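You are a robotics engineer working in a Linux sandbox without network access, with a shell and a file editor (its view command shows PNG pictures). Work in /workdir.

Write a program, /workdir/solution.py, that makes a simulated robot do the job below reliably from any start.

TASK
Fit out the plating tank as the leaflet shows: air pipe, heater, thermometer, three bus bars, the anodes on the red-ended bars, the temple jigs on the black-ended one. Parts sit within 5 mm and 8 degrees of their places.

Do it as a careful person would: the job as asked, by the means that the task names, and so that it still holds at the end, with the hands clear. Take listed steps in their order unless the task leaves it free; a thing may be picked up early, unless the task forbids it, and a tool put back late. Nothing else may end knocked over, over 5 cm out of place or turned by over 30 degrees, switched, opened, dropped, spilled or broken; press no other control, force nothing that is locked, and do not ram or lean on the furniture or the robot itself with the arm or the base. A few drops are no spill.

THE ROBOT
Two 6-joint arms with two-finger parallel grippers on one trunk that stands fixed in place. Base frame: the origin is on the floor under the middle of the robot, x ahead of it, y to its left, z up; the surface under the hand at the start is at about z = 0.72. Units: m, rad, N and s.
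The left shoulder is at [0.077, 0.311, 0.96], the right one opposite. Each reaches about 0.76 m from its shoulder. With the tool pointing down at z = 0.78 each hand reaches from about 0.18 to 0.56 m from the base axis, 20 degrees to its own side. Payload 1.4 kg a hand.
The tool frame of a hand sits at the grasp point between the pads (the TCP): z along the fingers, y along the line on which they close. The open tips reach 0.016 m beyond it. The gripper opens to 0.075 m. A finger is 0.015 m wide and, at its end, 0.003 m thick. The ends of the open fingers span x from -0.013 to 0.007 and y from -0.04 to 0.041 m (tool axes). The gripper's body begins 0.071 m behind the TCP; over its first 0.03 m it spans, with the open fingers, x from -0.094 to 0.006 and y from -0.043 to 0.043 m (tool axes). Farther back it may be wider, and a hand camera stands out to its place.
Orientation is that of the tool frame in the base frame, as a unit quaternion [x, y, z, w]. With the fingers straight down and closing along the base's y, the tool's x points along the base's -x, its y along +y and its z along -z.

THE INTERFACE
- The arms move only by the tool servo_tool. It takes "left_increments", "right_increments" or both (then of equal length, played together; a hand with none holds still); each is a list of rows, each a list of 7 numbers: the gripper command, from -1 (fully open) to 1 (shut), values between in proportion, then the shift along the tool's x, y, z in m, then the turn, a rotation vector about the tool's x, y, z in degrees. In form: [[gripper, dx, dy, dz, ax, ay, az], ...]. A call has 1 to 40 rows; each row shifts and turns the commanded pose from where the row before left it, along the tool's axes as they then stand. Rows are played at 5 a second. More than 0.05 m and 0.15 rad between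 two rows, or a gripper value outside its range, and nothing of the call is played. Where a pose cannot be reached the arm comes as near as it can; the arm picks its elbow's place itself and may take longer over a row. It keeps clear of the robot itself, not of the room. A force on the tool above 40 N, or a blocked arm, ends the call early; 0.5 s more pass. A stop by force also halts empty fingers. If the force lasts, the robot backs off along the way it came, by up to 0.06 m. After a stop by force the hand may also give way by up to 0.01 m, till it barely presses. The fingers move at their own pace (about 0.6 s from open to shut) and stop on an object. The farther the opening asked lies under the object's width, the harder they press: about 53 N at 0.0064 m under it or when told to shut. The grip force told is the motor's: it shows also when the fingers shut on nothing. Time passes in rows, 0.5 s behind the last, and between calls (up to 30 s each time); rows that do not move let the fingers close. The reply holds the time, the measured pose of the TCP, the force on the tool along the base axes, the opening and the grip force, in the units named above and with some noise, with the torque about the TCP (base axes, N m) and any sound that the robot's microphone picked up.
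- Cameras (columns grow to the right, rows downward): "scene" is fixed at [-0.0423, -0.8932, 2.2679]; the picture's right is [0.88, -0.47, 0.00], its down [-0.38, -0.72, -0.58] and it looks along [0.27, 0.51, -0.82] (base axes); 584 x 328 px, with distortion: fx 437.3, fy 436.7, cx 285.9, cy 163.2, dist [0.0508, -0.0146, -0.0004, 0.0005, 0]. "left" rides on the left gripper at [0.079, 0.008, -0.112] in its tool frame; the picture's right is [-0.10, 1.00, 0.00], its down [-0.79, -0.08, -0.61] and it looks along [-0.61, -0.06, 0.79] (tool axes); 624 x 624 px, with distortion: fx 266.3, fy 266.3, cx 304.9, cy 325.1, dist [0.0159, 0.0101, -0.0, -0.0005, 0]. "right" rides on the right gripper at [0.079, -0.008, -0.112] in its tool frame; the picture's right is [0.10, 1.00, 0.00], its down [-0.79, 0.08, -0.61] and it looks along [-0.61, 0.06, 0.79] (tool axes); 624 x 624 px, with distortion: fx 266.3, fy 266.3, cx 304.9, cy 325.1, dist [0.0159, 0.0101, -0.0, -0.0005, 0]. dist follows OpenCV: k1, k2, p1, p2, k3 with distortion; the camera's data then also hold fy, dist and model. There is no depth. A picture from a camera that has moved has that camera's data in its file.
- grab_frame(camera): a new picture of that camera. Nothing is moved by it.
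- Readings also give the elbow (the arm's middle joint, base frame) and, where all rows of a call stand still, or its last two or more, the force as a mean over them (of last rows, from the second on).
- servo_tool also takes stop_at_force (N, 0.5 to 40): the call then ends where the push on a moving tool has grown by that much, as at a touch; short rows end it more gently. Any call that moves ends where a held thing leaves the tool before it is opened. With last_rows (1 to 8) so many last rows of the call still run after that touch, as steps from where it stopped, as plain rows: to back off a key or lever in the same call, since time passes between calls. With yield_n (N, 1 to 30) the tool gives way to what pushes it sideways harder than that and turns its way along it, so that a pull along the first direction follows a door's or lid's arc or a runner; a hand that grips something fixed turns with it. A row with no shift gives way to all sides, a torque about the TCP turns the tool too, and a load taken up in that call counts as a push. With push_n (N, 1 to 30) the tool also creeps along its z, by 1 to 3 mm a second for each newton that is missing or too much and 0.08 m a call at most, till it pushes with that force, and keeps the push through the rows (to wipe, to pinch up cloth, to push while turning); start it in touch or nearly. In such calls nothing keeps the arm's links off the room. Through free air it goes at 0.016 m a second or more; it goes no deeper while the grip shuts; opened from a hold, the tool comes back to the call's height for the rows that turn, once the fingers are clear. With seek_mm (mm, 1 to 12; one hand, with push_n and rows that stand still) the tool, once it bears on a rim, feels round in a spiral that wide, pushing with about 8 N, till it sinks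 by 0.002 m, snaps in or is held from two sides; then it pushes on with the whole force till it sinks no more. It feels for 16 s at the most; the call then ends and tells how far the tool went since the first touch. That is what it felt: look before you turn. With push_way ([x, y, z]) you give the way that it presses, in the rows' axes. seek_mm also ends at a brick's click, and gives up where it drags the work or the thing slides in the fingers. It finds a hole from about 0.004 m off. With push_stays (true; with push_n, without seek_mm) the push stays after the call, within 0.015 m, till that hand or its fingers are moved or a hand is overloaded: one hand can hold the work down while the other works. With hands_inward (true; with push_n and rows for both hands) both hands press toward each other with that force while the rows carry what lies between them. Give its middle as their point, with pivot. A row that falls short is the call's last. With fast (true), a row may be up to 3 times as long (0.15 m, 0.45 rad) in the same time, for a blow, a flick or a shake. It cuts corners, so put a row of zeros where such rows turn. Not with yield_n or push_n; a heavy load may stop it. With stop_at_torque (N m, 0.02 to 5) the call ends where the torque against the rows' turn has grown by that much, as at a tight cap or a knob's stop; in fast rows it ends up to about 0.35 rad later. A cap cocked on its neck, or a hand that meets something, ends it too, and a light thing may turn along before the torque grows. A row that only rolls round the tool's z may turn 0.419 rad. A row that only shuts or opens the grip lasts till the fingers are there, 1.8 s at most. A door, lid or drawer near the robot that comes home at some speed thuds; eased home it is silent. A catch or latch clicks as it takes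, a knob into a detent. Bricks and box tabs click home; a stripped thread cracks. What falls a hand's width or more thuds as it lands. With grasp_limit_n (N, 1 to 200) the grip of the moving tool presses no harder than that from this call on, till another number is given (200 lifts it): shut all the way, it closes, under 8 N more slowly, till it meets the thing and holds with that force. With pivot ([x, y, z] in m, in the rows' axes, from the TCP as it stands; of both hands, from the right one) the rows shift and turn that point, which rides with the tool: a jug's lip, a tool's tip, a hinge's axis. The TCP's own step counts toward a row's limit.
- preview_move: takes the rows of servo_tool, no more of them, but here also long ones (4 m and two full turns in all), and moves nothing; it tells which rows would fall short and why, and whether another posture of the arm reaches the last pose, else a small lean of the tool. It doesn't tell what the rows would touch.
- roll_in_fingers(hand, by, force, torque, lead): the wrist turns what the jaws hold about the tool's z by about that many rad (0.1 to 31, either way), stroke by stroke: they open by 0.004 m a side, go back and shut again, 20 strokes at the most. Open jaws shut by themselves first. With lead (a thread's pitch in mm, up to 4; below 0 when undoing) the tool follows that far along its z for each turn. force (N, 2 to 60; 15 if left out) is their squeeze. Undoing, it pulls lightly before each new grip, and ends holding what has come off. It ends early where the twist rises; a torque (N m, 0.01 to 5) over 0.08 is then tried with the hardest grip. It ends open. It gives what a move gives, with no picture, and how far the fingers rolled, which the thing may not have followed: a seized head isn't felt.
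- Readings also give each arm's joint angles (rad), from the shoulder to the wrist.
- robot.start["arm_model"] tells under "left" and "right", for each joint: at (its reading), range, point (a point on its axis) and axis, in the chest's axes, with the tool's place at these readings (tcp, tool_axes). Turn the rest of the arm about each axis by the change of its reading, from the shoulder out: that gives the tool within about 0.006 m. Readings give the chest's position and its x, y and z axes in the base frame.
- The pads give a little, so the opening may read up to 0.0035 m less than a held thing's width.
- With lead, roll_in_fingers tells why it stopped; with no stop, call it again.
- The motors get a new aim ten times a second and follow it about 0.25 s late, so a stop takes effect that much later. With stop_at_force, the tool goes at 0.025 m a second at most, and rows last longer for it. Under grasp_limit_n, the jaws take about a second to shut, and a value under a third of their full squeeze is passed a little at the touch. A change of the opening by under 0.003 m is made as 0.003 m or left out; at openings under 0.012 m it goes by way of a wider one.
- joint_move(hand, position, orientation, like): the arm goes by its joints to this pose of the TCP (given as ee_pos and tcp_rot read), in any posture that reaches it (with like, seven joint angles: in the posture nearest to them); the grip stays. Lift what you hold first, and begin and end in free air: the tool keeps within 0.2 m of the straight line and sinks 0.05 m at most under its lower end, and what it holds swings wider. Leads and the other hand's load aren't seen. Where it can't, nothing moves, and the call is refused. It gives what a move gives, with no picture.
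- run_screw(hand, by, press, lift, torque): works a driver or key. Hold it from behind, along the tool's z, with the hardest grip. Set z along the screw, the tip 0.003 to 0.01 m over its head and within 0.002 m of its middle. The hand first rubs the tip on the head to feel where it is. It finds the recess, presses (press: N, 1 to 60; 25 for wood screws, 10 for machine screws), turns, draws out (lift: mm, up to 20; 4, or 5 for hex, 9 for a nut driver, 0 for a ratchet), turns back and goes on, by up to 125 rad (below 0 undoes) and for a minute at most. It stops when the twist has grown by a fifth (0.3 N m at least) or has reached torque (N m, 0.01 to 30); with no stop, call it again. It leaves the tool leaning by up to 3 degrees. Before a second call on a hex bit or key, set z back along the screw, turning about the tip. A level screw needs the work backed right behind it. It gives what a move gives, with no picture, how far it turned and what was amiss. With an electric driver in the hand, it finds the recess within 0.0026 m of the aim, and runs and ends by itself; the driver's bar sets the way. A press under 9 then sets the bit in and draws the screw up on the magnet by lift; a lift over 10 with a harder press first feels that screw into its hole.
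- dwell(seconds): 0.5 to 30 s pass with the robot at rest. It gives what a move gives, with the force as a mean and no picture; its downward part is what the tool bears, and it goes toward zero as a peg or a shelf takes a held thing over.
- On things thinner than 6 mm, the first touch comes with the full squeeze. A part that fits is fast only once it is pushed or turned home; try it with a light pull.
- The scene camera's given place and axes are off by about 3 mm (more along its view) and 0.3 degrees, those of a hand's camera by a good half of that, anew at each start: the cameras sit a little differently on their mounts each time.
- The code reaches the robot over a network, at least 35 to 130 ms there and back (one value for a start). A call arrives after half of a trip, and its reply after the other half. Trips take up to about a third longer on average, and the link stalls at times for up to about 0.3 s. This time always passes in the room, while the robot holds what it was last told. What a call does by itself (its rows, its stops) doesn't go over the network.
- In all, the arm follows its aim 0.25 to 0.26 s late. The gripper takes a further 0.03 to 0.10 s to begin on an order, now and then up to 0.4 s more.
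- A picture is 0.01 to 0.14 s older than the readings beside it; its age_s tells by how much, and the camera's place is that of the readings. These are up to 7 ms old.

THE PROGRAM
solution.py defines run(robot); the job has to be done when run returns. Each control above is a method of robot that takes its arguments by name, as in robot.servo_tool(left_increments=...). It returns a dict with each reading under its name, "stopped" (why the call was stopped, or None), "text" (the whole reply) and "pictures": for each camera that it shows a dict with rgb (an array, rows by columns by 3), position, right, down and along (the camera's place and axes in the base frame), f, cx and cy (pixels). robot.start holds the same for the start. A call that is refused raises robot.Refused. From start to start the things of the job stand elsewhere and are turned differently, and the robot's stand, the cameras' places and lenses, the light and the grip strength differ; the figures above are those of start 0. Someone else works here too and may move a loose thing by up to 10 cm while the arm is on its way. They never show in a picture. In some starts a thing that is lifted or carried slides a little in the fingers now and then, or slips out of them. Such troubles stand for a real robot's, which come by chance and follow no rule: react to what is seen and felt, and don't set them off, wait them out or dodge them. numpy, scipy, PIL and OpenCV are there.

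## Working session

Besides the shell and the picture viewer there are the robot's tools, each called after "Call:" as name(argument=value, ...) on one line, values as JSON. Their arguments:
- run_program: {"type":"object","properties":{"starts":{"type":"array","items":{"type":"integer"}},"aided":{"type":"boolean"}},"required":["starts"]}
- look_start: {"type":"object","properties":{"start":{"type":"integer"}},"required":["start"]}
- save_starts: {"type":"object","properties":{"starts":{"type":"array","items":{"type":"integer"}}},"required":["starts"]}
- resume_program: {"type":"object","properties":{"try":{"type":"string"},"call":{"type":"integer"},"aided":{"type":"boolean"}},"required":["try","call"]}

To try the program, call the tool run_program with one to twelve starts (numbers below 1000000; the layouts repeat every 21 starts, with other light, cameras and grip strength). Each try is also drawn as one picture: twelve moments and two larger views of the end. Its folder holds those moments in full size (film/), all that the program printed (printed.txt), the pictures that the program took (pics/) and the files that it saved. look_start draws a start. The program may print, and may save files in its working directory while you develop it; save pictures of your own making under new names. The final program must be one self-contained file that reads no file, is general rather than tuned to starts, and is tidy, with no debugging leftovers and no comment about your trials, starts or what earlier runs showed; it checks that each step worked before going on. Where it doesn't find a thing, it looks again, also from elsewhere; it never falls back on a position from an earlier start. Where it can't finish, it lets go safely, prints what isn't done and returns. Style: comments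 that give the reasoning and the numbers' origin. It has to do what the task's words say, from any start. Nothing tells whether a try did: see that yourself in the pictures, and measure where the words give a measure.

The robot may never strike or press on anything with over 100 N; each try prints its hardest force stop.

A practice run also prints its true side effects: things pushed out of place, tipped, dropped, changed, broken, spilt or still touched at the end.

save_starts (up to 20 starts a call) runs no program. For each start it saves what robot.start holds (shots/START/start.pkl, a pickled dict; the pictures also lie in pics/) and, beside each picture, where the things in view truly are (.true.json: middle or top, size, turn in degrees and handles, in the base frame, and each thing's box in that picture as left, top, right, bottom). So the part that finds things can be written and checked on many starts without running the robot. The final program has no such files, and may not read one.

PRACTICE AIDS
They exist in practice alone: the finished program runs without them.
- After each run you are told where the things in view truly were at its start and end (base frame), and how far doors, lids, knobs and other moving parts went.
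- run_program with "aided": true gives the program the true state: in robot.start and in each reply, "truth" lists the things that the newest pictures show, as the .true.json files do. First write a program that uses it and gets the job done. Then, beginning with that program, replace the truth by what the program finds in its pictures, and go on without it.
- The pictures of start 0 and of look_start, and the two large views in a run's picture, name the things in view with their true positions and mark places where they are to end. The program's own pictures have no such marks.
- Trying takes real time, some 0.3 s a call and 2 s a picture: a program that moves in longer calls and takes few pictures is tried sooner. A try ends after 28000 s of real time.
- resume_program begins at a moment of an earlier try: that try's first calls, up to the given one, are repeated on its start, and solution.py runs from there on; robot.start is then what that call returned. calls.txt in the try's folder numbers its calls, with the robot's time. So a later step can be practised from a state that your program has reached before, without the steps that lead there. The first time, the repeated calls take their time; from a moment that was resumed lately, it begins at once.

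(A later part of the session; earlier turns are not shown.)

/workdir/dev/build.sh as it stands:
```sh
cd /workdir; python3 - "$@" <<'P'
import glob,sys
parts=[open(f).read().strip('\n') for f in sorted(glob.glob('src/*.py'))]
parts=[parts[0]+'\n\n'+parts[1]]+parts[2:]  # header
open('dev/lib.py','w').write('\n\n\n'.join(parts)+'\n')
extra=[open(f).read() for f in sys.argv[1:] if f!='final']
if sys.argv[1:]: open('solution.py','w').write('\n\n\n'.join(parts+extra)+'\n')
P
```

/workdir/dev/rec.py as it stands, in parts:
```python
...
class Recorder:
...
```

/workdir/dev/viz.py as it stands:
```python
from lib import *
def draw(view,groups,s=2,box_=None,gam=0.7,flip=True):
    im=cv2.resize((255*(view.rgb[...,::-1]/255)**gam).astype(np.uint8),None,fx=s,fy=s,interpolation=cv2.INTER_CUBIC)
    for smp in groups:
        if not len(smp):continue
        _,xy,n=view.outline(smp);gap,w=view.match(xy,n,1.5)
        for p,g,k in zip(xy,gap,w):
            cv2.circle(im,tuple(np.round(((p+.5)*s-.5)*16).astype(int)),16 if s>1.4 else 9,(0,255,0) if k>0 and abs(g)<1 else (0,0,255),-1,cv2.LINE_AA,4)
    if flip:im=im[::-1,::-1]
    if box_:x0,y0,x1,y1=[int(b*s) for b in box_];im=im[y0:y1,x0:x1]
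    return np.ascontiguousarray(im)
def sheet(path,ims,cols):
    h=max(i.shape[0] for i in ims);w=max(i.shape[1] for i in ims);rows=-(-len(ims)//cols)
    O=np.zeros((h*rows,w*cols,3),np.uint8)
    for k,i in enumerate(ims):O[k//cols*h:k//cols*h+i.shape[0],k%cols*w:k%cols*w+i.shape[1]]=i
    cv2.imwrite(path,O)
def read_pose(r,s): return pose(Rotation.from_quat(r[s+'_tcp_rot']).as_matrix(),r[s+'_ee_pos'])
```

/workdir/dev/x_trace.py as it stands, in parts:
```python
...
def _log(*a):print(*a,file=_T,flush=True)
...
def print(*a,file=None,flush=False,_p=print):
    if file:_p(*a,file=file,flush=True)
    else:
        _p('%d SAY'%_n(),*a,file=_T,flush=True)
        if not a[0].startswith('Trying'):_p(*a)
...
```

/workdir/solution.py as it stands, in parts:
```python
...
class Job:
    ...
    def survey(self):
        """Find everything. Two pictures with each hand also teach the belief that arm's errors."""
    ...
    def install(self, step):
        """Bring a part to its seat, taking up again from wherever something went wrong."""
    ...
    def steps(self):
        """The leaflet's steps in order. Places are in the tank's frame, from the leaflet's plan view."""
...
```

View /workdir/v/a.png

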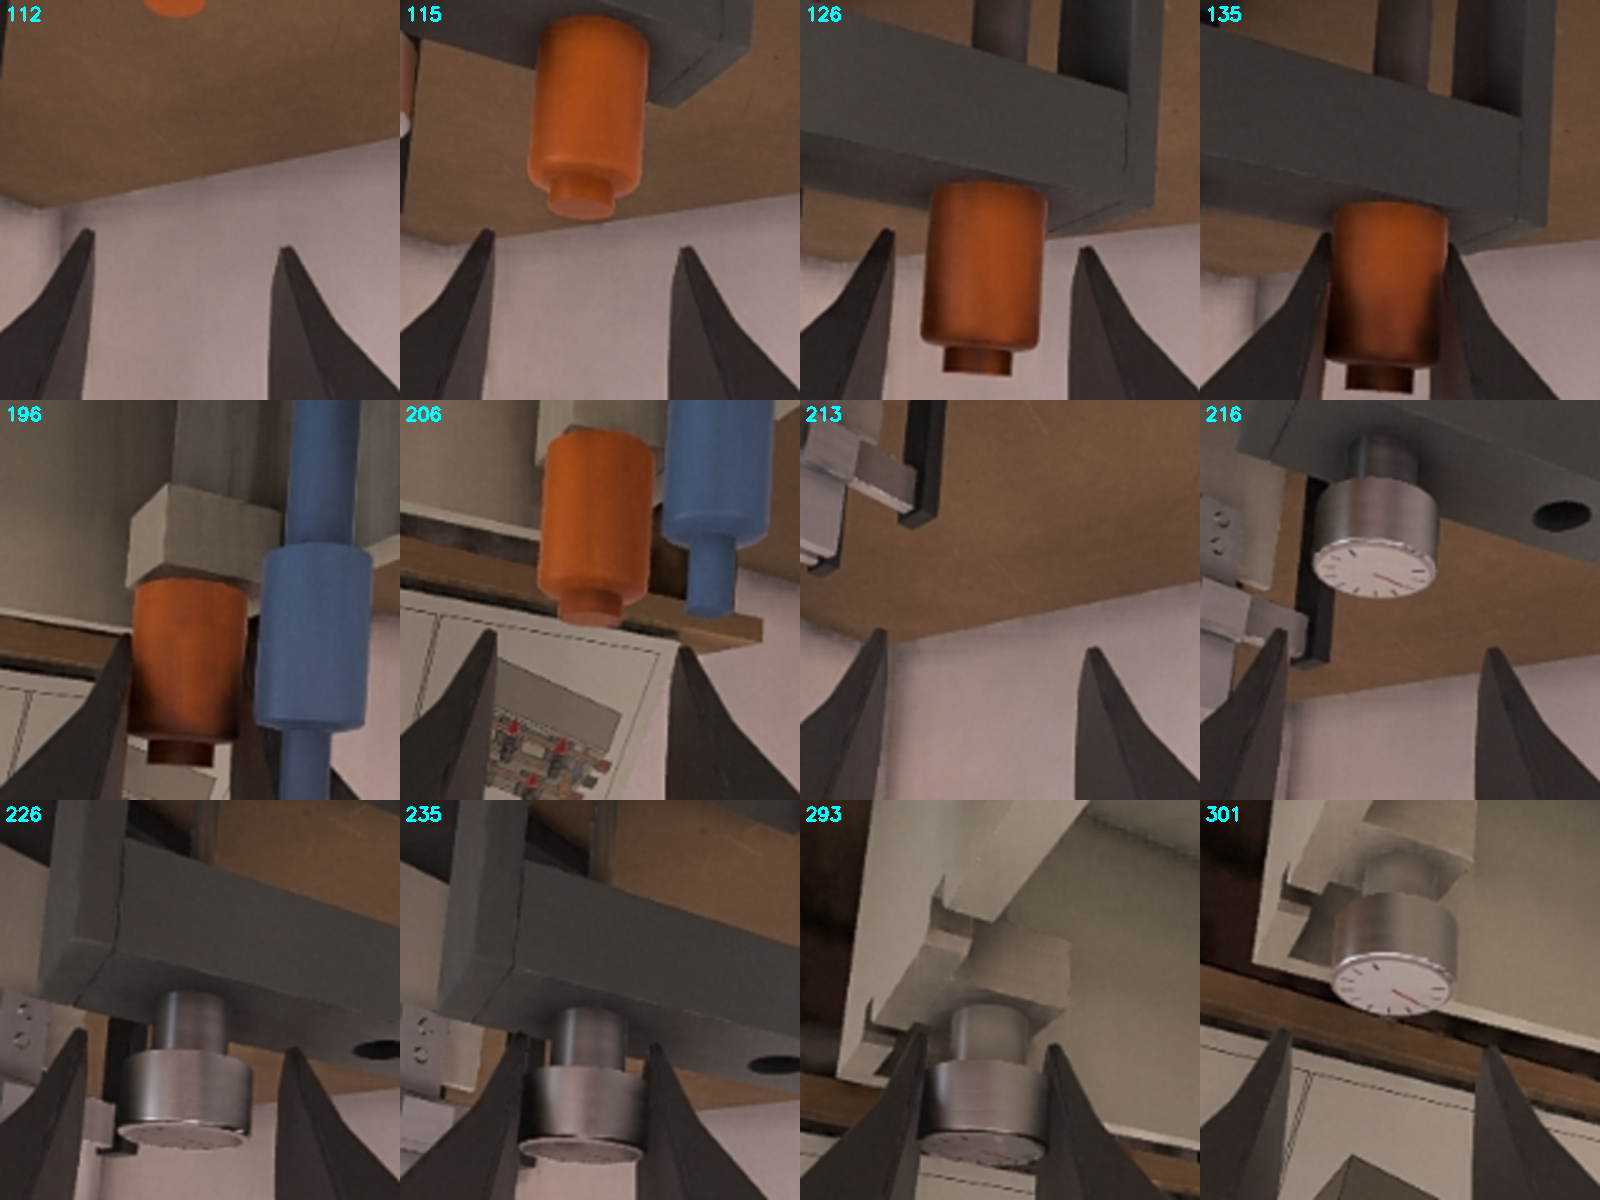

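```bash
cd /workdir && cat dev/rec.py dev/x_trace.py dev/x_run.py; ls runs | tr '\n' ' '; ls runs/035_start112 | head; cat dev/tr.sh; df -h . | tail -1
```

```text
import pickle as _pk, time as _time, traceback as _tb
class Recorder:
    def __init__(s,robot):
        s._r=robot;s.start=robot.start;s.Refused=robot.Refused;s._f=open('log.pkl','wb');_pk.dump(robot.start,s._f);s.n=0;s.last=robot.start
    def __getattr__(s,name):
        def call(**k):
            s.n+=1
            try:r=getattr(s._r,name)(**k)
            except s.Refused as e:
                _pk.dump((name,k,str(e)),s._f);s._f.flush();raise
            o=dict(r)
            if o.get('pictures'):o['pictures']={c:dict(p,rgb=cv2.imencode('.png',p['rgb'],[cv2.IMWRITE_PNG_COMPRESSION,1])[1]) for c,p in o['pictures'].items()}
            _pk.dump((name,k,o),s._f);s._f.flush();s.last=r
            return r
        return call
import os as _os
_T=open('trace.txt','w')
def _log(*a):print(*a,file=_T,flush=True)
def _f(v,k=1):return '['+' '.join('%.*f'%(k,x) for x in v)+']'
def _d(D):return _f(D[:3,3]/MM)+_f(np.degrees(rotvec(D)))
def _draw(view,groups,s=1):
    im=cv2.resize((255*(view.rgb[...,::-1]/255)**.7).astype(np.uint8),None,fx=s,fy=s,interpolation=cv2.INTER_CUBIC)
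    for smp in groups:
        if not len(smp):continue
        _,xy,n=view.outline(smp);gap,w=view.match(xy,n,1.5)
        for p,g,k in zip(xy,gap,w):
            cv2.circle(im,tuple(np.round(((p+.5)*s-.5)*16).astype(int)),10,(0,255,0) if k>0 and abs(g)<1 else (0,0,255),-1,cv2.LINE_AA,4)
    return np.ascontiguousarray(im[::-1,::-1])
class _S:seat=None;part=None;job=None;sup={}
def _wrap(cls,name,after=None,before=None):
    f=getattr(cls,name)
    def g(s,*a,**k):
        if before:before(s,*a,**k)
        r=f(s,*a,**k)
        if after:after(s,r,*a,**k)
        return r
    setattr(cls,name,g)
def _n():return _S.job.left.robot.n
def _play(s,r,commands,*a,**k):
    L=s.robot.last
    _log('    %d %s play%d at'%(_n(),s.side[0],len(commands)),_f(s.read[:3,3]/MM,0),'miss',_f((s.read[:3,3]-s.aim[:3,3])/MM),_f(np.degrees(rotvec(s.read@inv(s.aim)))),
         'trim',_f(s.trim/MM),'F',_f(L[s.side+'_wrist_force'],0),'w %.1f'%s.opening,L['stopped'] or '',L.get('sound','') or '')
_wrap(Arm,'play',_play)
def _look(s,r,arm,*a):
    _S.arm=arm;_S.t=_n()
    _log('  %d LOOK %s'%(_n(),arm.side[0]),' '.join('%s %.2f'%(t.name[:5],v) for t,v in s.supports.items() if v<1));_pic()
def _pic():
    s=_S.job;_os.makedirs('look',exist_ok=True)
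    cv2.imwrite('look/%04d.jpg'%_n(),_draw(s.view,s.scene.edges(s.view,_S.arm.camera,[t for t in s.scene.things if t.located]).values()))
_wrap(Job,'look',_look)
_SN=open('snap.pkl','wb')
def _snap(a,r):
    j=_S.job;F=j.belief.frames;ix=lambda f:None if f is None else F.index(f)
    _pk.dump(dict(n=_n(),side=a.side,cov=j.belief.cov,frames=[(ix(f.parent),f.value,getattr(f,'lost',None)) for f in F],
        bars=[(b.shape is RED_BAR)+2*(b.shape is BLACK_BAR) for b in j.scene.bars],arms=[(x.links.q,x.opening,ix(x.held)) for x in j.arms]),_SN);_SN.flush()
_wrap(Arm,'picture',_snap)
def print(*a,file=None,flush=False,_p=print):
    if file:_p(*a,file=file,flush=True)
    else:
        _p('%d SAY'%_n(),*a,file=_T,flush=True)
        if not a[0].startswith('Trying'):_p(*a)
def _loose(sc,r,view,camera,p,*a):
    s=_S.job;arm=_S.arm;_pic()
    txt='      = %s %.2f%s'%(p.name,np.r_[sc.hits(view,camera,[p]),0].mean(),'' if r else ' UNSEEN')
    if not _S.seat and not getattr(_S,'plan',None):txt+=' seat'+_d(inv(p.seat.pose)@p.pose)
    if _S.seat:txt+=' seat'+_d(inv(_S.seat.pose)@p.pose)+' sd'+_f(np.sqrt(np.diag(s.belief.spread(p.relative_to(s.scene.tank))))[:3]/MM)
    if getattr(_S,'plan',None):txt+=' grip'+_d(inv(p.pose)@arm.hand.pose@inv(_S.plan.grip)@pose(p=_S.plan.grip[:3,3])@pose(p=-_S.plan.grip[:3,3]))
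    T=[t for t in arm.robot.last.get('truth',[]) if p.name in t['name']]
    if T:
        c=apply(p.pose,p.shape.centre-[0,0,.003*(p.name in('heater','thermometer'))]);t=min(T,key=lambda t:np.linalg.norm(c-t['centre']))
        txt+=' true'+_f((t['centre']-c)/MM)+' tilt %s'%t['tilt']
    _log(txt)
_wrap(Scene,'observe_loose',_loose)
def _pick(s,part,plan):
    _S.plan=plan;_S.seat=None;z=plan.grip[:3,2]
    _log('%d PICK %s %s az %.0f tilt %.0f lean %d w %.1f skew %.0f'%(_n(),part.name,plan.arm.side,np.degrees(np.arctan2(z[1],z[0])),np.degrees(np.arccos(-z[2])),plan.lean,plan.width,angle_between(plan.skew,np.eye(4))))
_wrap(Job,'close_on',before=_pick)
def _put(s,plan):_S.seat=plan.seat;_log('%d PUT %s %s u %.0f v %.0f lean %d'%(_n(),plan.arm.held.name,getattr(plan.seat.fixture,'name','table'),*(plan.seat.local[:2,3]/MM),plan.lean))
_wrap(Job,'put',before=_put)
def _init(s,r,*a):_S.job=s
_wrap(Job,'__init__',_init)
def _audit(s,*a):_S.seat=_S.plan=None;_log('%d AUDIT'%_n())
_wrap(Job,'audit',before=_audit)
_wrap(Job,'find_part',lambda s,r,st:_log('%d FOUND'%_n(),st.part.name,_d(inv(st.part.seat.pose)@st.part.pose)),lambda s,st:_log('%d FIND'%_n(),st.name))
_wrap(Job,'find_fixture',before=lambda s,f:_log('%d FIND'%_n(),f.name))
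_run=run
def _score(robot):
    T=robot.grab_frame(camera='scene').get('truth')
    if not T:return
    j=_S.job;tank=[t for t in T if t['name']=='plating tank'][0]
    M=on_table(*tank['centre'][:2],yaw_of(j.scene.tank.pose));out=[];worst=0
    for st in j.steps():
        p=st.part;L=st.seat.local
        if isinstance(st.seat,BarSeat):L=shift(st.seat.u,round(L[1,3]/.048)*48,125.7)
        c=apply(L@turn('x',p.kind.hang),p.shape.centre-[0,0,.003*(p.name in('heater','thermometer'))])
        C=[t for t in T if p.name in t['name'] and 'holder' not in t['name'] and 'stand' not in t['name']]
        if not C:out.append(st.name+' ?');continue
        t=min(C,key=lambda t:np.linalg.norm(apply(inv(M),t['centre'])-c));e=(apply(inv(M),t['centre'])-c)/MM
        dy=(t['yaw']-tank['yaw']+90)%180-90;worst=max(worst,np.linalg.norm(e))
        out.append('%s%s y%d t%d'%(st.name,_f(e),dy,t['tilt']))
    _log('SCORE',' | '.join(out))
    S0={t['name']:t for t in robot.start.get('truth',[])}
    mv=['%s %.0f/%d'%(t['name'][:5],1e3*np.linalg.norm(np.subtract(t['centre'],S0[t['name']]['centre'])),t['yaw']-S0[t['name']]['yaw']) for t in T if t['name'] in S0 and t['name'] in('plating tank','anode stand','jig stand','heater holder','bar rest')]
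    print('worst %.1f mm; moved '%worst+', '.join(mv)+'; calls %d'%_n())
def run(robot):
    try:
        R=Recorder(robot);_run(R);_log('END');_score(R)
    except (Exception,SystemExit):print('CRASH '+_tb.format_exc()[-500:])
030_start42 030_start45 030_start49 030_start52 030_start57 030_start97 031_start100 031_start101 031_start102 031_start103 031_start104 031_start105 031_start106 031_start107 031_start108 031_start109 031_start110 031_start111 032_start42 032_start45 032_start52 032_start57 032_start60 032_start97 033_start42 033_start45 033_start52 033_start57 033_start60 033_start97 034_start43 034_start45 034_start47 034_start50 034_start52 034_start54 034_start58 034_start60 034_start61 034_start97 035_start112 035_start113 035_start114 035_start115 035_start116 035_start117 035_start118 035_start119 035_start120 035_start121 035_start122 035_start129 036_start130 036_start131 036_start132 036_start133 036_start134 036_start135 036_start136 036_start137 036_start138 036_start139 036_start140 036_start141 037_start1003 037_start142 037_start143 037_start144 037_start145 037_start146 037_start147 037_start148 037_start149 037_start150 037_start2018 037_start3042 calls.txt
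film
film.png
log.pkl
look
pics
printed.txt
snap.pkl
solution.py
trace.txt
# tr.sh RUN from to [all]: trace lines between call numbers
awk -v a=$2 -v b=$3 -v all=$4 '{if($1 ~ /^[0-9]+$/)n=$1; if(n>=a&&n<=b&&(all!=""||($0!~/play/&&$0!~/LOOK/)))print (($1=="=")?n:"") $0}' /workdir/runs/$1/trace.txt | sed 's/  */ /g; s/-0\.0/0/g; s/\b0\.0\b/0/g' | cut -c1-190
/dev/vda        252G   17G   65G  21% /
```

```bash
cd /workdir && cat > dev/t70.py <<'P'
# true spin of heater/thermometer at each picture, against the true hand (as read) and the belief
import sys,pickle,glob,numpy as np
sys.path.insert(0,'dev')
from lib import *
def load(f):
    with open(f,'rb') as h:
        while True:
            try: yield pickle.load(h)
            except EOFError: return
for run in sys.argv[1:]:
    it=load(run+'/log.pkl'); start=next(it); snaps={s['n']:s for s in load(run+'/snap.pkl')}
    last={}; out={'heater':[],'thermometer':[]}; tank=None
    for n,(name,k,o) in enumerate(it,1):
        if isinstance(o,str) or 'truth' not in o or name!='grab_frame': continue
        for t in o['truth']:
            if t['name']=='plating tank': tank=t['yaw']
            for key,nm in (('heater','rod heater'),('thermometer','stem thermometer')):
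                if t['name']==nm:
                    st=(t['yaw'],round(t['centre'][2]*200))
                    if last.get(key)!=st:
                        out[key].append('%d:%s@%d'%(n,t['yaw'],t['centre'][2]*1000)); last[key]=st
    print(run,'tank',tank)
    for key in out: print('  ',key[:4],' '.join(out[key]))
P
OMP_NUM_THREADS=1 python3 dev/t70.py runs/035_* runs/031_* 2>&1 | sed 's/\.0@/@/g' | cut -c1-260; python3 - <<'P'
import pickle
s=pickle.load(open('/workdir/runs/035_start112/log.pkl','rb'))
for t in s['truth']:
    if 'heater' in t['name'] or 'thermo' in t['name'] or 'pipe' in t['name']: print(t)
P
```

```text
runs/035_start112 tank -90.0
   heat 6:-104@799 173:-103@893 177:-90@934 185:-89@920 192:-89@904 201:-89@889 213:-89@813
   ther 6:-104@795 173:-103@795 265:-104@890 268:-90@929 275:-89@917 283:-89@903 292:-89@885 304:-89@809
runs/035_start113 tank -97.0
   heat 6:-82@799 122:-83@799 139:-83@893 142:-96@932 149:-97@921 157:-96@907 166:-96@891 178:-96@813
   ther 6:-82@795 231:-82@892 234:-97@928 241:-97@919 248:-97@901 257:-97@886 269:-97@809
runs/035_start114 tank -79.0
   heat 6:-69@799 116:-72@799 133:-73@894 136:-82@933 143:-82@920 151:-82@906 160:-81@887 172:-81@813 330:-82@813
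   ther 6:-69@795 205:-70@795 222:-70@890 225:-79@928 232:-79@915 240:-79@904 249:-79@886 261:-79@809
runs/035_start115 tank -95.0
   heat 6:-86@799 135:-86@895 138:-95@936 145:-95@925 153:-95@904 162:-95@889 174:-95@813
   ther 6:-86@795 222:-86@888 225:-95@926 233:-94@915 241:-94@901 250:-94@886 262:-95@809
runs/035_start116 tank -87.0
   heat 6:-89@799 134:-89@894 138:-87@935 145:-87@920 153:-87@906 162:-87@889 174:-87@813
   ther 6:-89@795 226:-89@893 229:-87@931 237:-87@916 245:-87@902 254:-87@885 266:-87@809
runs/035_start117 tank -89.0
   heat 6:-83@799 132:-83@892 135:-89@935 142:-89@920 150:-89@904 159:-89@888 172:-89@813 179:-88@813 491:-89@813 643:-88@813
   ther 6:-83@795 223:-83@889 226:-89@927 233:-90@917 240:-90@904 249:-90@886 261:-90@809 268:-91@809
runs/035_start118 tank -93.0
   heat 6:-87@799 118:-89@799 134:-89@895 137:-95@934 145:-94@922 153:-94@904 162:-94@890 174:-94@813
   ther 6:-87@795 226:-87@889 229:-93@927 236:-93@917 243:-93@900 252:-93@887 264:-93@809
runs/035_start119 tank -90.0
   heat 6:-66@799 135:-66@894 138:-90@933 145:-90@921 152:-90@907 161:-89@889 173:-89@813
   ther 6:-66@795 226:-66@891 229:-90@927 236:-90@917 244:-90@903 253:-90@885 265:-90@809
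runs/035_start120 tank -99.0
   heat 6:-93@799 137:-93@893 140:-99@933 147:-99@921 155:-99@905 164:-99@891 176:-99@813
   ther 6:-93@795 212:-94@795 228:-93@890 231:-101@928 238:-100@918 246:-100@902 255:-100@886 267:-101@809
runs/035_start121 tank -88.0
   heat 6:-68@799 134:-69@894 138:-87@932 145:-87@923 152:-87@904 162:-87@884 174:-87@813
   ther 6:-68@795 210:-69@795 226:-69@892 229:-87@928 236:-88@918 243:-88@904 252:-88@885 264:-89@809
runs/035_start122 tank -88.0
   heat 6:-83@799 139:-83@894 142:-88@933 149:-88@923 156:-88@906 165:-88@888 177:-88@813
   ther 6:-83@795 224:-83@890 227:-88@928 234:-88@919 241:-88@901 250:-88@888 262:-88@809 269:-89@809
runs/035_start129 tank -96.0
   heat 6:-78@799 133:-78@893 136:-96@931 143:-96@918 150:-96@906 159:-96@887 171:-96@814
   ther 6:-78@795 206:-77@795 223:-77@890 226:-95@926 233:-95@918 241:-96@903 250:-96@885 262:-96@809 365:-97@809
runs/031_start100 tank -88.0
   heat 6:-68@799 134:-68@894 137:-87@936 144:-88@918 151:-88@906 160:-87@890 172:-87@813
   ther 6:-68@795 225:-69@894 228:-87@928 235:-87@919 243:-87@903 252:-87@885 264:-87@809
runs/031_start101 tank -88.0
   heat 6:-83@799 140:-83@894 143:-87@933 150:-87@920 157:-87@906 166:-87@887 178:-87@813
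   ther 6:-83@795 231:-83@890 234:-88@930 241:-88@916 249:-88@902 258:-89@887 270:-89@809
runs/031_start102 tank -88.0
   heat 6:-59@799 138:-59@892 141:-88@929 148:-88@918 155:-88@908 164:-88@891 176:-89@814
   ther 6:-59@795 211:-58@795 228:-58@888 231:-88@927 238:-88@917 245:-88@904 254:-88@885 266:-88@809
runs/031_start103 tank -92.0
   heat 6:-109@799 136:-110@892 140:-92@933 147:-92@922 154:-92@900 163:-92@891 175:-92@813
   ther 6:-109@795 224:-109@890 227:-93@928 234:-92@917 241:-92@902 250:-92@884 262:-92@809
runs/031_start104 tank -83.0
   heat 6:-81@799 120:-83@799 137:-83@894 140:-84@935 148:-84@923 155:-84@905 164:-84@888 176:-84@813
   ther 6:-81@795 229:-81@890 232:-83@930 239:-83@920 246:-84@903 255:-84@884 267:-84@809
runs/031_start105 tank -92.0
   heat 6:-73@799 119:-72@799 135:-73@892 138:-92@932 146:-92@922 154:-91@907 163:-91@888 175:-91@813
   ther 6:-73@795 230:-73@888 233:-92@925 240:-92@917 247:-92@904 256:-93@885 268:-93@809
runs/031_start106 tank -79.0
   heat 6:-67@799 139:-67@894 142:-78@931 150:-78@920 157:-78@904 166:-78@887 178:-78@813
   ther 6:-67@795 231:-68@893 234:-79@929 241:-79@918 248:-79@904 257:-79@885 269:-79@810
runs/031_start107 tank -85.0
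   heat 6:-61@799 130:-60@894 133:-84@936 142:-84@920 149:-84@905 158:-85@891 170:-85@813
   ther 6:-61@795 203:-62@796 220:-61@890 223:-85@928 230:-85@916 238:-85@901 248:-86@886 260:-86@809
runs/031_start108 tank -96.0
   heat 6:-78@799 133:-78@893 136:-96@934 144:-96@915 152:-96@905 161:-96@889 173:-96@813
   ther 6:-78@795 226:-76@890 229:-94@927 236:-94@917 243:-94@902 252:-94@885 264:-94@809
runs/031_start109 tank -97.0
   heat 6:-75@799 135:-75@894 138:-96@932 145:-97@922 152:-96@907 161:-96@884 173:-96@813
   ther 6:-75@795 224:-75@889 227:-97@927 234:-96@915 242:-97@904 251:-97@887 263:-97@809
runs/031_start110 tank -95.0
   heat 6:-120@799 132:-120@895 135:-96@935 144:-96@919 152:-95@906 161:-95@891 173:-95@813
   ther 6:-120@795 132:-118@795 221:-118@894 224:-95@927 231:-95@918 238:-95@904 247:-94@886 259:-95@809
runs/031_start111 tank -89.0
   heat 6:-95@799 137:-96@895 140:-89@933 147:-89@924 155:-89@906 164:-89@890 176:-89@813
   ther 6:-95@795 211:-96@795 228:-95@888 231:-90@926 238:-89@918 246:-90@903 255:-90@886 267:-90@809
{'name': 'air pipe', 'centre': [0.43, -0.398, 0.797], 'size': [0.201, 0.061, 0.155], 'yaw': -91.0, 'tilt': 0, 'foot_top_z': [0.719, 0.874]}
{'name': 'rod heater', 'centre': [0.394, 0.23, 0.799], 'size': [0.024, 0.024, 0.122], 'yaw': -104.0, 'tilt': 0, 'foot_top_z': [0.738, 0.86]}
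{'name': 'stem thermometer', 'centre': [0.382, 0.181, 0.795], 'size': [0.027, 0.027, 0.114], 'yaw': -104.0, 'tilt': 0, 'foot_top_z': [0.738, 0.852]}
{'name': 'heater holder', 'centre': [0.388, 0.206, 0.772], 'size': [0.11, 0.06, 0.104], 'yaw': -104.0, 'tilt': 0, 'foot_top_z': [0.72, 0.824]}
```

```bash
cd /workdir && cat > dev/x_rods.py <<'P'
def _fit(s):
    s.survey()
    for st in s.steps()[:3]: s.install(st)
Job.fit_out=_fit
def _score(robot): pass
P
cat > dev/x_run_short.py <<'P'
_run=run
def run(robot):
    try:
        R=Recorder(robot);_run(R);_log('END')
    except (Exception,SystemExit):print('CRASH '+_tb.format_exc()[-500:])
P
bash dev/build.sh dev/rec.py dev/x_trace.py dev/x_rods.py dev/x_run_short.py; rm -rf runs/030_* runs/032_* runs/033_*; tail -3 solution.py
```

```text
        R=Recorder(robot);_run(R);_log('END')
    except (Exception,SystemExit):print('CRASH '+_tb.format_exc()[-500:])
```

Call:
run_program(starts=[149,143,144,150,130], aided=true)

```text
start 149: the program ran to its end; ended at 324 s after 278 calls; force stops 0; side effects: none; picture: runs/038_start149/film.png
truly, at the start (base frame, m): plating tank middle [0.568, -0.096, 0.779], turned -85.0 degrees; air pipe middle [0.369, -0.376, 0.797], turned -85.0 degrees; rod heater middle [0.378, 0.228, 0.799], turned -61.0 degrees; stem thermometer middle [0.402, 0.184, 0.795], turned -61.0 degrees; red-ended bus bar middle [0.38, -0.095, 0.74], turned -95.0 degrees; black-ended bus bar middle [0.35, -0.092, 0.74], turned -95.0 degrees; red-ended bus bar middle [0.41, -0.098, 0.74], turned -95.0 degrees; nickel anode middle [0.494, 0.211, 0.805], turned -80.0 degrees; nickel anode middle [0.506, 0.138, 0.805], turned -80.0 degrees; nickel anode middle [0.563, 0.223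, 0.805], turned -80.0 degrees; nickel anode middle [0.575, 0.15, 0.805], turned -80.0 degrees; temple jig middle [0.495, -0.331, 0.805], turned -99.0 degrees; temple jig middle [0.564, -0.342, 0.805], turned -99.0 degrees; bar rest middle [0.38, -0.095, 0.729], turned -95.0 degrees; jig stand middle [0.53, -0.337, 0.78], turned -99.0 degrees; heater holder middle [0.39, 0.206, 0.772], turned -61.0 degrees
truly, at the end (base frame, m): plating tank middle [0.568, -0.096, 0.779], turned -85.0 degrees; air pipe middle [0.566, -0.081, 0.805], turned -84.0 degrees; rod heater middle [0.584, 0.017, 0.813], turned -85.0 degrees; stem thermometer middle [0.605, -0.204, 0.809], turned -86.0 degrees; red-ended bus bar middle [0.38, -0.095, 0.74], turned -95.0 degrees; black-ended bus bar middle [0.35, -0.092, 0.74], turned -95.0 degrees; red-ended bus bar middle [0.41, -0.098, 0.74], turned -95.0 degrees; nickel anode middle [0.494, 0.211, 0.805], turned -80.0 degrees; nickel anode middle [0.506, 0.138, 0.805], turned -80.0 degrees; nickel anode middle [0.563, 0.223, 0.805], turned -80.0 degrees; nickel anode middle [0.575, 0.15, 0.805], turned -80.0 degrees; temple jig middle [0.495, -0.331, 0.805], turned -99.0 degrees; temple jig middle [0.564, -0.342, 0.805], turned -99.0 degrees; heater holder middle [0.39, 0.206, 0.772], turned -61.0 degrees; jig stand middle [0.53, -0.337, 0.78], turned -99.0 degrees; anode stand middle [0.534, 0.181, 0.78], turned -80.0 degrees
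Not done: far red bar, black bar, near red bar, far right anode, far left anode, near right anode, near left anode, right jig, left jig.

start 143: the program ran to its end; ended at 369 s after 269 calls; force stops 0; side effects: none; picture: runs/038_start143/film.png
truly, at the start (base frame, m): plating tank middle [0.559, -0.074, 0.779], turned -88.0 degrees; air pipe middle [0.405, -0.389, 0.797], turned -81.0 degrees; rod heater middle [0.383, 0.244, 0.799], turned -83.0 degrees; stem thermometer middle [0.389, 0.194, 0.795], turned -83.0 degrees; red-ended bus bar middle [0.38, -0.09, 0.74], turned -84.0 degrees; black-ended bus bar middle [0.35, -0.093, 0.74], turned -84.0 degrees; red-ended bus bar middle [0.41, -0.087, 0.74], turned -84.0 degrees; nickel anode middle [0.52, 0.232, 0.805], turned -104.0 degrees; nickel anode middle [0.502, 0.161, 0.805], turned -104.0 degrees; nickel anode middle [0.588, 0.216, 0.805], turned -104.0 degrees; nickel anode middle [0.57, 0.144, 0.805], turned -104.0 degrees; temple jig middle [0.514, -0.365, 0.805], turned -73.0 degrees; temple jig middle [0.581, -0.344, 0.805], turned -73.0 degrees; bar rest middle [0.38, -0.09, 0.729], turned -84.0 degrees; heater holder middle [0.386, 0.219, 0.772], turned -83.0 degrees; jig stand middle [0.548, -0.354, 0.78], turned -73.0 degrees
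truly, at the end (base frame, m): plating tank middle [0.56, -0.074, 0.779], turned -88.0 degrees; air pipe middle [0.558, -0.059, 0.805], turned -88.0 degrees; rod heater middle [0.582, 0.037, 0.813], turned -86.0 degrees; stem thermometer middle [0.59, -0.184, 0.809], turned -92.0 degrees; red-ended bus bar middle [0.38, -0.09, 0.74], turned -84.0 degrees; black-ended bus bar middle [0.35, -0.093, 0.74], turned -84.0 degrees; red-ended bus bar middle [0.41, -0.087, 0.74], turned -84.0 degrees; nickel anode middle [0.588, 0.216, 0.805], turned -104.0 degrees; nickel anode middle [0.57, 0.144, 0.805], turned -104.0 degrees; temple jig middle [0.514, -0.365, 0.805], turned -73.0 degrees; temple jig middle [0.581, -0.344, 0.805], turned -73.0 degrees; heater holder middle [0.386, 0.219, 0.772], turned -83.0 degrees; jig stand middle [0.548, -0.354, 0.78], turned -73.0 degrees; anode stand middle [0.545, 0.188, 0.78], turned -104.0 degrees
Not done: far red bar, black bar, near red bar, far right anode, far left anode, near right anode, near left anode, right jig, left jig.

start 144: the program ran to its end; ended at 516 s after 413 calls; force stops 0; side effects: none; picture: runs/038_start144/film.png
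truly, at the start (base frame, m): plating tank middle [0.572, -0.093, 0.779], turned -88.0 degrees; air pipe middle [0.397, -0.337, 0.797], turned -82.0 degrees; rod heater middle [0.37, 0.254, 0.799], turned -59.0 degrees; stem thermometer middle [0.395, 0.211, 0.795], turned -59.0 degrees; red-ended bus bar middle [0.4, -0.044, 0.74], turned -94.0 degrees; black-ended bus bar middle [0.37, -0.042, 0.74], turned -94.0 degrees; red-ended bus bar middle [0.43, -0.046, 0.74], turned -94.0 degrees; nickel anode middle [0.553, 0.274, 0.805], turned -115.0 degrees; nickel anode middle [0.521, 0.207, 0.805], turned -115.0 degrees; nickel anode middle [0.616, 0.245, 0.805], turned -115.0 degrees; nickel anode middle [0.585, 0.178, 0.805], turned -115.0 degrees; temple jig middle [0.498, -0.366, 0.805], turned -101.0 degrees; temple jig middle [0.566, -0.379, 0.805], turned -101.0 degrees; bar rest middle [0.4, -0.044, 0.729], turned -94.0 degrees; heater holder middle [0.383, 0.233, 0.772], turned -59.0 degrees; jig stand middle [0.532, -0.373, 0.78], turned -101.0 degrees
truly, at the end (base frame, m): plating tank middle [0.572, -0.093, 0.779], turned -88.0 degrees; air pipe middle [0.571, -0.077, 0.805], turned -88.0 degrees; rod heater middle [0.595, 0.019, 0.813], turned -88.0 degrees; stem thermometer middle [0.602, -0.203, 0.809], turned -90.0 degrees; red-ended bus bar middle [0.4, -0.044, 0.74], turned -94.0 degrees; black-ended bus bar middle [0.37, -0.042, 0.74], turned -94.0 degrees; red-ended bus bar middle [0.43, -0.046, 0.74], turned -94.0 degrees; nickel anode middle [0.553, 0.274, 0.805], turned -115.0 degrees; nickel anode middle [0.521, 0.207, 0.805], turned -115.0 degrees; nickel anode middle [0.616, 0.245, 0.805], turned -115.0 degrees; nickel anode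 middle [0.585, 0.178, 0.805], turned -115.0 degrees; temple jig middle [0.497, -0.366, 0.805], turned -101.0 degrees; temple jig middle [0.566, -0.379, 0.805], turned -101.0 degrees; heater holder middle [0.383, 0.233, 0.772], turned -59.0 degrees; jig stand middle [0.532, -0.373, 0.78], turned -101.0 degrees; anode stand middle [0.569, 0.226, 0.78], turned -115.0 degrees
Not done: far red bar, black bar, near red bar, far right anode, far left anode, near right anode, near left anode, right jig, left jig.

start 150: the program ran to its end; ended at 396 s after 298 calls; force stops 0; side effects: none; picture: runs/038_start150/film.png
truly, at the start (base frame, m): plating tank middle [0.543, -0.065, 0.779], turned -96.0 degrees; air pipe middle [0.363, -0.406, 0.797], turned -94.0 degrees; rod heater middle [0.397, 0.26, 0.799], turned -78.0 degrees; stem thermometer middle [0.408, 0.211, 0.795], turned -78.0 degrees; red-ended bus bar middle [0.383, -0.074, 0.74], turned -90.0 degrees; black-ended bus bar middle [0.353, -0.074, 0.74], turned -90.0 degrees; red-ended bus bar middle [0.413, -0.074, 0.74], turned -90.0 degrees; nickel anode middle [0.553, 0.256, 0.805], turned -126.0 degrees; nickel anode middle [0.509, 0.196, 0.805], turned -126.0 degrees; nickel anode middle [0.61, 0.215, 0.805], turned -126.0 degrees; nickel anode middle [0.566, 0.155, 0.805], turned -126.0 degrees; temple jig middle [0.485, -0.297, 0.805], turned -94.0 degrees; temple jig middle [0.555, -0.302, 0.805], turned -94.0 degrees; bar rest middle [0.383, -0.074, 0.729], turned -90.0 degrees; heater holder middle [0.402, 0.235, 0.772], turned -78.0 degrees; jig stand middle [0.521, -0.3, 0.78], turned -94.0 degrees
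truly, at the end (base frame, m): plating tank middle [0.543, -0.065, 0.779], turned -96.0 degrees; air pipe middle [0.544, -0.05, 0.805], turned -96.0 degrees; rod heater middle [0.581, 0.042, 0.813], turned -95.0 degrees; stem thermometer middle [0.558, -0.178, 0.809], turned -97.0 degrees; red-ended bus bar middle [0.383, -0.074, 0.74], turned -90.0 degrees; black-ended bus bar middle [0.353, -0.074, 0.74], turned -90.0 degrees; red-ended bus bar middle [0.413, -0.074, 0.74], turned -90.0 degrees; nickel anode middle [0.553, 0.256, 0.805], turned -126.0 degrees; nickel anode middle [0.509, 0.196, 0.805], turned -126.0 degrees; nickel anode middle [0.61, 0.215, 0.805], turned -126.0 degrees; nickel anode middle [0.566, 0.155, 0.805], turned -126.0 degrees; temple jig middle [0.485, -0.297, 0.805], turned -94.0 degrees; temple jig middle [0.555, -0.302, 0.805], turned -94.0 degrees; heater holder middle [0.402, 0.235, 0.772], turned -78.0 degrees; jig stand middle [0.521, -0.3, 0.78], turned -94.0 degrees; anode stand middle [0.559, 0.206, 0.78], turned -126.0 degrees
Not done: far red bar, black bar, near red bar, far right anode, far left anode, near right anode, near left anode, right jig, left jig.

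start 130: the program ran to its end; ended at 365 s after 275 calls; force stops 0; side effects: none; picture: runs/038_start130/film.png
truly, at the start (base frame, m): plating tank middle [0.566, -0.066, 0.779], turned -97.0 degrees; air pipe middle [0.395, -0.367, 0.797], turned -91.0 degrees; rod heater middle [0.373, 0.26, 0.799], turned -75.0 degrees; stem thermometer middle [0.386, 0.211, 0.795], turned -75.0 degrees; red-ended bus bar middle [0.367, -0.078, 0.74], turned -94.0 degrees; black-ended bus bar middle [0.337, -0.075, 0.74], turned -94.0 degrees; red-ended bus bar middle [0.396, -0.08, 0.74], turned -94.0 degrees; nickel anode middle [0.528, 0.234, 0.805], turned -77.0 degrees; nickel anode middle [0.544, 0.162, 0.805], turned -77.0 degrees; nickel anode middle [0.596, 0.249, 0.805], turned -77.0 degrees; nickel anode middle [0.612, 0.177, 0.805], turned -77.0 degrees; temple jig middle [0.473, -0.366, 0.805], turned -94.0 degrees; temple jig middle [0.543, -0.371, 0.805], turned -94.0 degrees; bar rest middle [0.367, -0.078, 0.729], turned -94.0 degrees; heater holder middle [0.379, 0.235, 0.772], turned -75.0 degrees; jig stand middle [0.508, -0.369, 0.78], turned -94.0 degrees
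truly, at the end (base frame, m): plating tank middle [0.566, -0.066, 0.779], turned -97.0 degrees; air pipe middle [0.567, -0.052, 0.805], turned -97.0 degrees; rod heater middle [0.606, 0.041, 0.813], turned -96.0 degrees; stem thermometer middle [0.579, -0.179, 0.809], turned -99.0 degrees; red-ended bus bar middle [0.367, -0.078, 0.74], turned -94.0 degrees; black-ended bus bar middle [0.337, -0.075, 0.74], turned -94.0 degrees; red-ended bus bar middle [0.396, -0.08, 0.74], turned -94.0 degrees; nickel anode middle [0.528, 0.234, 0.805], turned -77.0 degrees; nickel anode middle [0.544, 0.162, 0.805], turned -77.0 degrees; nickel anode middle [0.596, 0.249, 0.805], turned -77.0 degrees; nickel anode middle [0.612, 0.177, 0.805], turned -77.0 degrees; temple jig middle [0.473, -0.366, 0.805], turned -94.0 degrees; temple jig middle [0.543, -0.371, 0.805], turned -94.0 degrees; heater holder middle [0.379, 0.235, 0.772], turned -75.0 degrees; jig stand middle [0.508, -0.369, 0.78], turned -94.0 degrees; anode stand middle [0.57, 0.205, 0.78], turned -77.0 degrees
Not done: far red bar, black bar, near red bar, far right anode, far left anode, near right anode, near left anode, right jig, left jig.
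```

```bash
cd /workdir && bash dev/build.sh final && cmp solution.py runs/037_start142/solution.py && echo "final restored"; OMP_NUM_THREADS=1 python3 dev/t70.py runs/038_* 2>&1 | sed 's/\.0@/@/g' | cut -c1-400; grep -hE "SAY|PICK" runs/038_start143/trace.txt runs/038_start144/trace.txt
```

```text
final restored
runs/038_start130 tank -97.0
   heat 6:-75@799 136:-75@894 139:-96@933 146:-96@922 153:-96@906 162:-96@889 174:-96@813
   ther 6:-75@795 223:-75@889 226:-99@926 233:-99@917 241:-99@904 251:-99@886 263:-99@809
runs/038_start143 tank -88.0
   heat 6:-83@799 130:-83@895 133:-87@933 140:-87@920 147:-87@905 156:-87@890 168:-86@813
   ther 6:-83@795 220:-84@890 223:-91@926 230:-91@915 237:-91@900 246:-91@886 258:-92@809
runs/038_start144 tank -88.0
   heat 6:-59@799 272:-59@894 276:-88@935 283:-88@922 290:-88@904 299:-88@893 311:-88@813
   ther 6:-59@795 363:-59@888 366:-88@926 373:-88@918 380:-89@902 389:-89@886 401:-89@809 408:-90@809
runs/038_start149 tank -85.0
   heat 6:-61@799 136:-61@894 139:-85@929 148:-84@919 156:-85@904 166:-85@891 178:-85@813
   ther 6:-61@795 211:-62@795 228:-62@892 231:-86@927 238:-86@915 246:-86@901 255:-86@886 267:-86@809
runs/038_start150 tank -96.0
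   heat 6:-78@799 132:-78@894 135:-96@934 142:-96@916 150:-96@909 159:-95@890 171:-95@814
   ther 6:-78@795 203:-77@795 219:-77@891 222:-96@926 229:-96@918 236:-96@904 245:-97@895 252:-96@927 259:-96@918 266:-96@901 275:-96@885 287:-97@809
18 PICK air pipe right az 110 tilt 46 lean 0 w 15.8 skew 0
89 PICK heater left az 70 tilt 43 lean 0 w 23.8 skew 0
179 PICK thermometer right az 130 tilt 43 lean 0 w 26.6 skew 0
269 SAY Not done: far red bar, black bar, near red bar, far right anode, far left anode, near right anode, near left anode, right jig, left jig.
18 PICK air pipe right az 120 tilt 43 lean 0 w 15.8 skew 0
51 SAY Trying again: the air pipe has slid in the fingers.
107 SAY Trying again: the air pipe has slid in the fingers.
155 PICK air pipe right az 120 tilt 43 lean 0 w 15.8 skew 0
231 PICK heater left az 70 tilt 46 lean 0 w 23.8 skew 0
321 PICK thermometer right az 110 tilt 46 lean 0 w 26.6 skew 0
413 SAY Not done: far red bar, black bar, near red bar, far right anode, far left anode, near right anode, near left anode, right jig, left jig.
```

```bash
cd /workdir && bash dev/tr.sh 038_start143 89 269; echo; bash dev/tr.sh 038_start130 180 275; cat dev/snap.py
```

```text
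89 PICK heater left az 70 tilt 43 lean 0 w 23.8 skew 0
93 = heater 0.70 grip[-2.0 -1.0 84.6][-0.4 -0.4 0.5] true[3.0 0.5 0.3] tilt 0
96 = heater 0.62 grip[-1.5 -0.2 37.4][-0.1 0 0.6] true[3.2 0.5 0.2] tilt 0
106 = heater 0.71 grip[-0.5 1.3 -0.7][0.8 -0.1 0.5] true[3.3 0.5 0.2] tilt 0
114 = heater 0.67 grip[-0.6 -1.4 -2.2][0.8 -0.4 0.1] true[3.0 0.2 0.4] tilt 0
130 = heater 0.67 grip[-0.6 -1.4 -2.3][0.9 -0.4 0.1] true[3.5 0.1 0] tilt 1
130 PUT heater tank u -111 v 26 lean 0
133 = heater 0.74 seat[-1.7 1.1 120.4][0.1 0 0.3] sd[0.4 0.6 0.4] grip[-0.6 -1.4 -2.6][0.7 -0.3 0.2] true[1.9 0.4 -0.4] tilt 1
140 = heater 0.77 seat[0.2 0.8 107.1][-0.4 0.4 0.2] sd[0.3 0.5 0.3] grip[-0.6 -1.3 -2.5][0.7 -0.3 0.3] true[1.3 0.2 -0.1] tilt 0
147 = heater 0.74 seat[0.6 1.3 92.1][-0.3 0.3 0.2] sd[0.3 0.4 0.3] grip[-0.6 -1.3 -2.5][0.7 -0.3 0.3] true[1.8 -0.5 -0.1] tilt 0
156 = heater 0.74 seat[0.2 0.6 77.2][-0.2 0.3 0.3] sd[0.2 0.4 0.2] grip[-0.6 -1.3 -2.5][0.7 -0.3 0.3] true[2.4 0.3 -0.2] tilt 0
168 = heater 0.61 seat[1.1 1.2 -0.2][-0.1 0.4 0.3] sd[0.2 0.4 0.2] grip[-0.6 -1.2 -2.5][0.8 -0.3 0.4] true[1.8 0.1 0.2] tilt 0
175 = heater 0.67 seat[0.2 0.2 0.2][0 0.7 0] sd[0.3 0.4 0.2] grip[0 0.4 32.1][0.7 -0.5 0.8] true[2.7 -0.9 -0.1] tilt 0
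179 PICK thermometer right az 130 tilt 43 lean 0 w 26.6 skew 0
183 = thermometer 0.74 grip[-1.9 -3.0 85.3][0.4 -0.5 0.1] true[2.8 0.8 1.7] tilt 0
186 = thermometer 0.68 grip[-1.1 0.2 37.0][0 0 0.2] true[2.9 0.7 1.7] tilt 0
196 = thermometer 0.59 grip[-1.3 0 0.5][0.3 1.0 0.3] true[2.9 0.7 1.7] tilt 0
204 = thermometer 0.58 grip[1.2 -1.4 -1.4][0.2 -0.1 0] true[2.5 -0.8 1.6] tilt 0
220 = thermometer 0.74 grip[1.1 -1.1 -1.4][0.3 0.1 -0.1] true[3.4 0 1.1] tilt 1
220 PUT thermometer tank u 111 v 26 lean 0
223 = thermometer 0.75 seat[0.8 -1.9 117.2][1.6 1.3 0.1] sd[0.5 0.6 0.4] grip[0.9 -1.2 -1.0][-1.6 -1.2 -0.1] true[0.4 -1.0 1.5] tilt 1
230 = thermometer 0.74 seat[0.4 0.8 106.2][0.3 0 0] sd[0.5 0.5 0.3] grip[0.8 -1.1 -0.9][-1.7 -1.3 -0.1] true[0.3 -0.8 1.5] tilt 1
237 = thermometer 0.72 seat[-0.5 0.4 91.1][0.4 -0.5 0] sd[0.4 0.4 0.3] grip[0.7 -1.0 -0.9][-1.8 -1.3 -0.2] true[0.7 -1.6 1.6] tilt 1
246 = thermometer 0.73 seat[-1.0 0 77.1][0.5 -0.5 0] sd[0.4 0.4 0.3] grip[0.7 -1.0 -0.8][-1.8 -1.3 -0.2] true[1.1 -1.2 1.5] tilt 1
258 = thermometer 0.56 seat[-1.0 0.2 0.1][0.6 -0.6 0] sd[0.4 0.4 0.2] grip[0.6 -0.9 -1.0][-1.8 -1.3 -0.2] true[1.1 -0.7 1.6] tilt 1
265 = thermometer 0.68 seat[-0.2 -0.2 0][0.3 0.1 0] sd[0.4 0.4 0.3] grip[0.1 0 34.1][-0.9 -2.1 -0.3] true[1.5 -0.3 1.7] tilt 0
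269 SAY Not done: far red bar, black bar, near red bar, far right anode, far left anode, near right anode, near left anode, right jig, left jig.
END

181 = heater 0.70 seat[-0.4 0.4 0.1][-0.1 0.2 0] sd[0.3 0.4 0.2] grip[-0.3 -1.1 30.9][0.3 0.1 1.0] true[2.2 -0.7 0.2] tilt 0
185 PICK thermometer right az 130 tilt 43 lean 0 w 26.6 skew 0
189 = thermometer 0.76 grip[-2.8 -2.7 86.8][0.4 -0.4 0.3] true[1.4 -0.4 1.5] tilt 0
192 = thermometer 0.79 grip[0.2 -3.8 36.1][-0.5 -0.6 0.1] true[1.3 -0.9 1.6] tilt 0
202 = thermometer 0.67 grip[-1.9 0.2 0.6][0.5 0.4 0.3] true[2.0 -0.8 1.5] tilt 0
207 = thermometer 0.65 grip[-0.5 -1.0 -0.3][-1.9 1.8 0.2] true[-0.1 -0.2 1.5] tilt 0
223 = thermometer 0.61 grip[-0.3 -0.5 -0.3][-1.4 1.1 0.2] true[0.7 -0.4 0.8] tilt 1
223 PUT thermometer tank u 111 v 26 lean 0
226 = thermometer 0.68 seat[1.0 -1.5 117.4][-0.4 1.5 -0.2] sd[0.7 0.7 0.4] grip[0 -0.2 0][-1.5 -0.5 0.4] true[1.2 0.2 1.5] tilt 2
233 = thermometer 0.71 seat[0.6 -0.5 107.7][-0.2 0 0] sd[0.6 0.6 0.3] grip[0 -0.2 -0.1][-1.6 -0.7 0.4] true[0.9 0.6 2.2] tilt 0
241 = thermometer 0.74 seat[0.2 0.8 94.7][0.4 0.1 -0.1] sd[0.4 0.4 0.3] grip[0.2 -0.5 0][-2.0 -1.1 0.4] true[0.3 -0.7 2.1] tilt 0
251 = thermometer 0.69 seat[-0.3 0.4 77.2][0 -0.3 0] sd[0.4 0.4 0.3] grip[0.1 -0.4 0][-2.0 -1.1 0.5] true[0.8 -0.1 1.7] tilt 0
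263 = thermometer 0.66 seat[-0.9 -0.7 0.1][0.4 -0.6 0] sd[0.4 0.4 0.2] grip[0.1 -0.4 0.1][-2.1 -1.1 0.5] true[0.7 -0.6 1.8] tilt 1
270 = thermometer 0.78 seat[-0.4 -0.4 0][0.5 -0.5 0] sd[0.4 0.4 0.2] grip[-1.6 0.4 33.1][-1.9 -1.3 0.6] true[0.4 -0.1 1.9] tilt 0
275 SAY Not done: far red bar, black bar, near red bar, far right anode, far left anode, near right anode, near left anode, right jig, left jig.
END
# Rebuilds the job as it stood before a look of a recorded run.
import sys,pickle;sys.path.insert(0,'/workdir/dev')
from viz import *
import lib
class Run:
    def __init__(s,name):
        s.name=name;f=open('/workdir/runs/%s/log.pkl'%name,'rb');s.start=pickle.load(f);s.calls=[]
        while True:
            try:s.calls.append(pickle.load(f))
            except EOFError:break
        f=open('/workdir/runs/%s/snap.pkl'%name,'rb');s.snaps={}
        while True:
            try:d=pickle.load(f);s.snaps[d['n']]=d
            except EOFError:break
        s.job=Job(s)
    def picture(s,n):
        p=s.calls[n-1][2]['pictures'][s.snaps[n]['side']];return dict(p,rgb=cv2.imdecode(p['rgb'],1))
    def truth(s,n):return s.calls[n-1][2].get('truth',[])
    def at(s,n,view=True):
        d=s.snaps[n];j=s.job;F=j.belief.frames;j.belief.cov=d['cov']
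        for f,(p,v,l) in zip(F,d['frames']):
            f.parent=None if p is None else F[p];f.value=v
            if l is not None:f.lost=l
        for b,k in zip(j.scene.bars,d['bars']):b.shape=[BAR,RED_BAR,BLACK_BAR][k]
        for a,(q,o,h) in zip(j.arms,d['arms']):
            a.links.q=q;a.links._terms=a.links.terms(q);a.opening=o;a.held=None if h is None else F[h]
        arm=j.left if d['side']=='left' else j.right
        if view:j.view=View(s.picture(n))
        return j,arm
    def true_error(s,n,p):
        T=[t for t in s.truth(n) if p.name in t['name']]
        if not T:return None,None
        c=apply(p.pose,p.shape.centre-[0,0,.003*(p.name in('heater','thermometer'))]);t=min(T,key=lambda t:np.linalg.norm(c-t['centre']))
        return (t['centre']-c)/MM,t
def f1(v,k=1):return '['+' '.join('%.*f'%(k,x) for x in v)+']'
def dd(D):return f1(D[:3,3]/MM)+f1(np.degrees(rotvec(D)))
```

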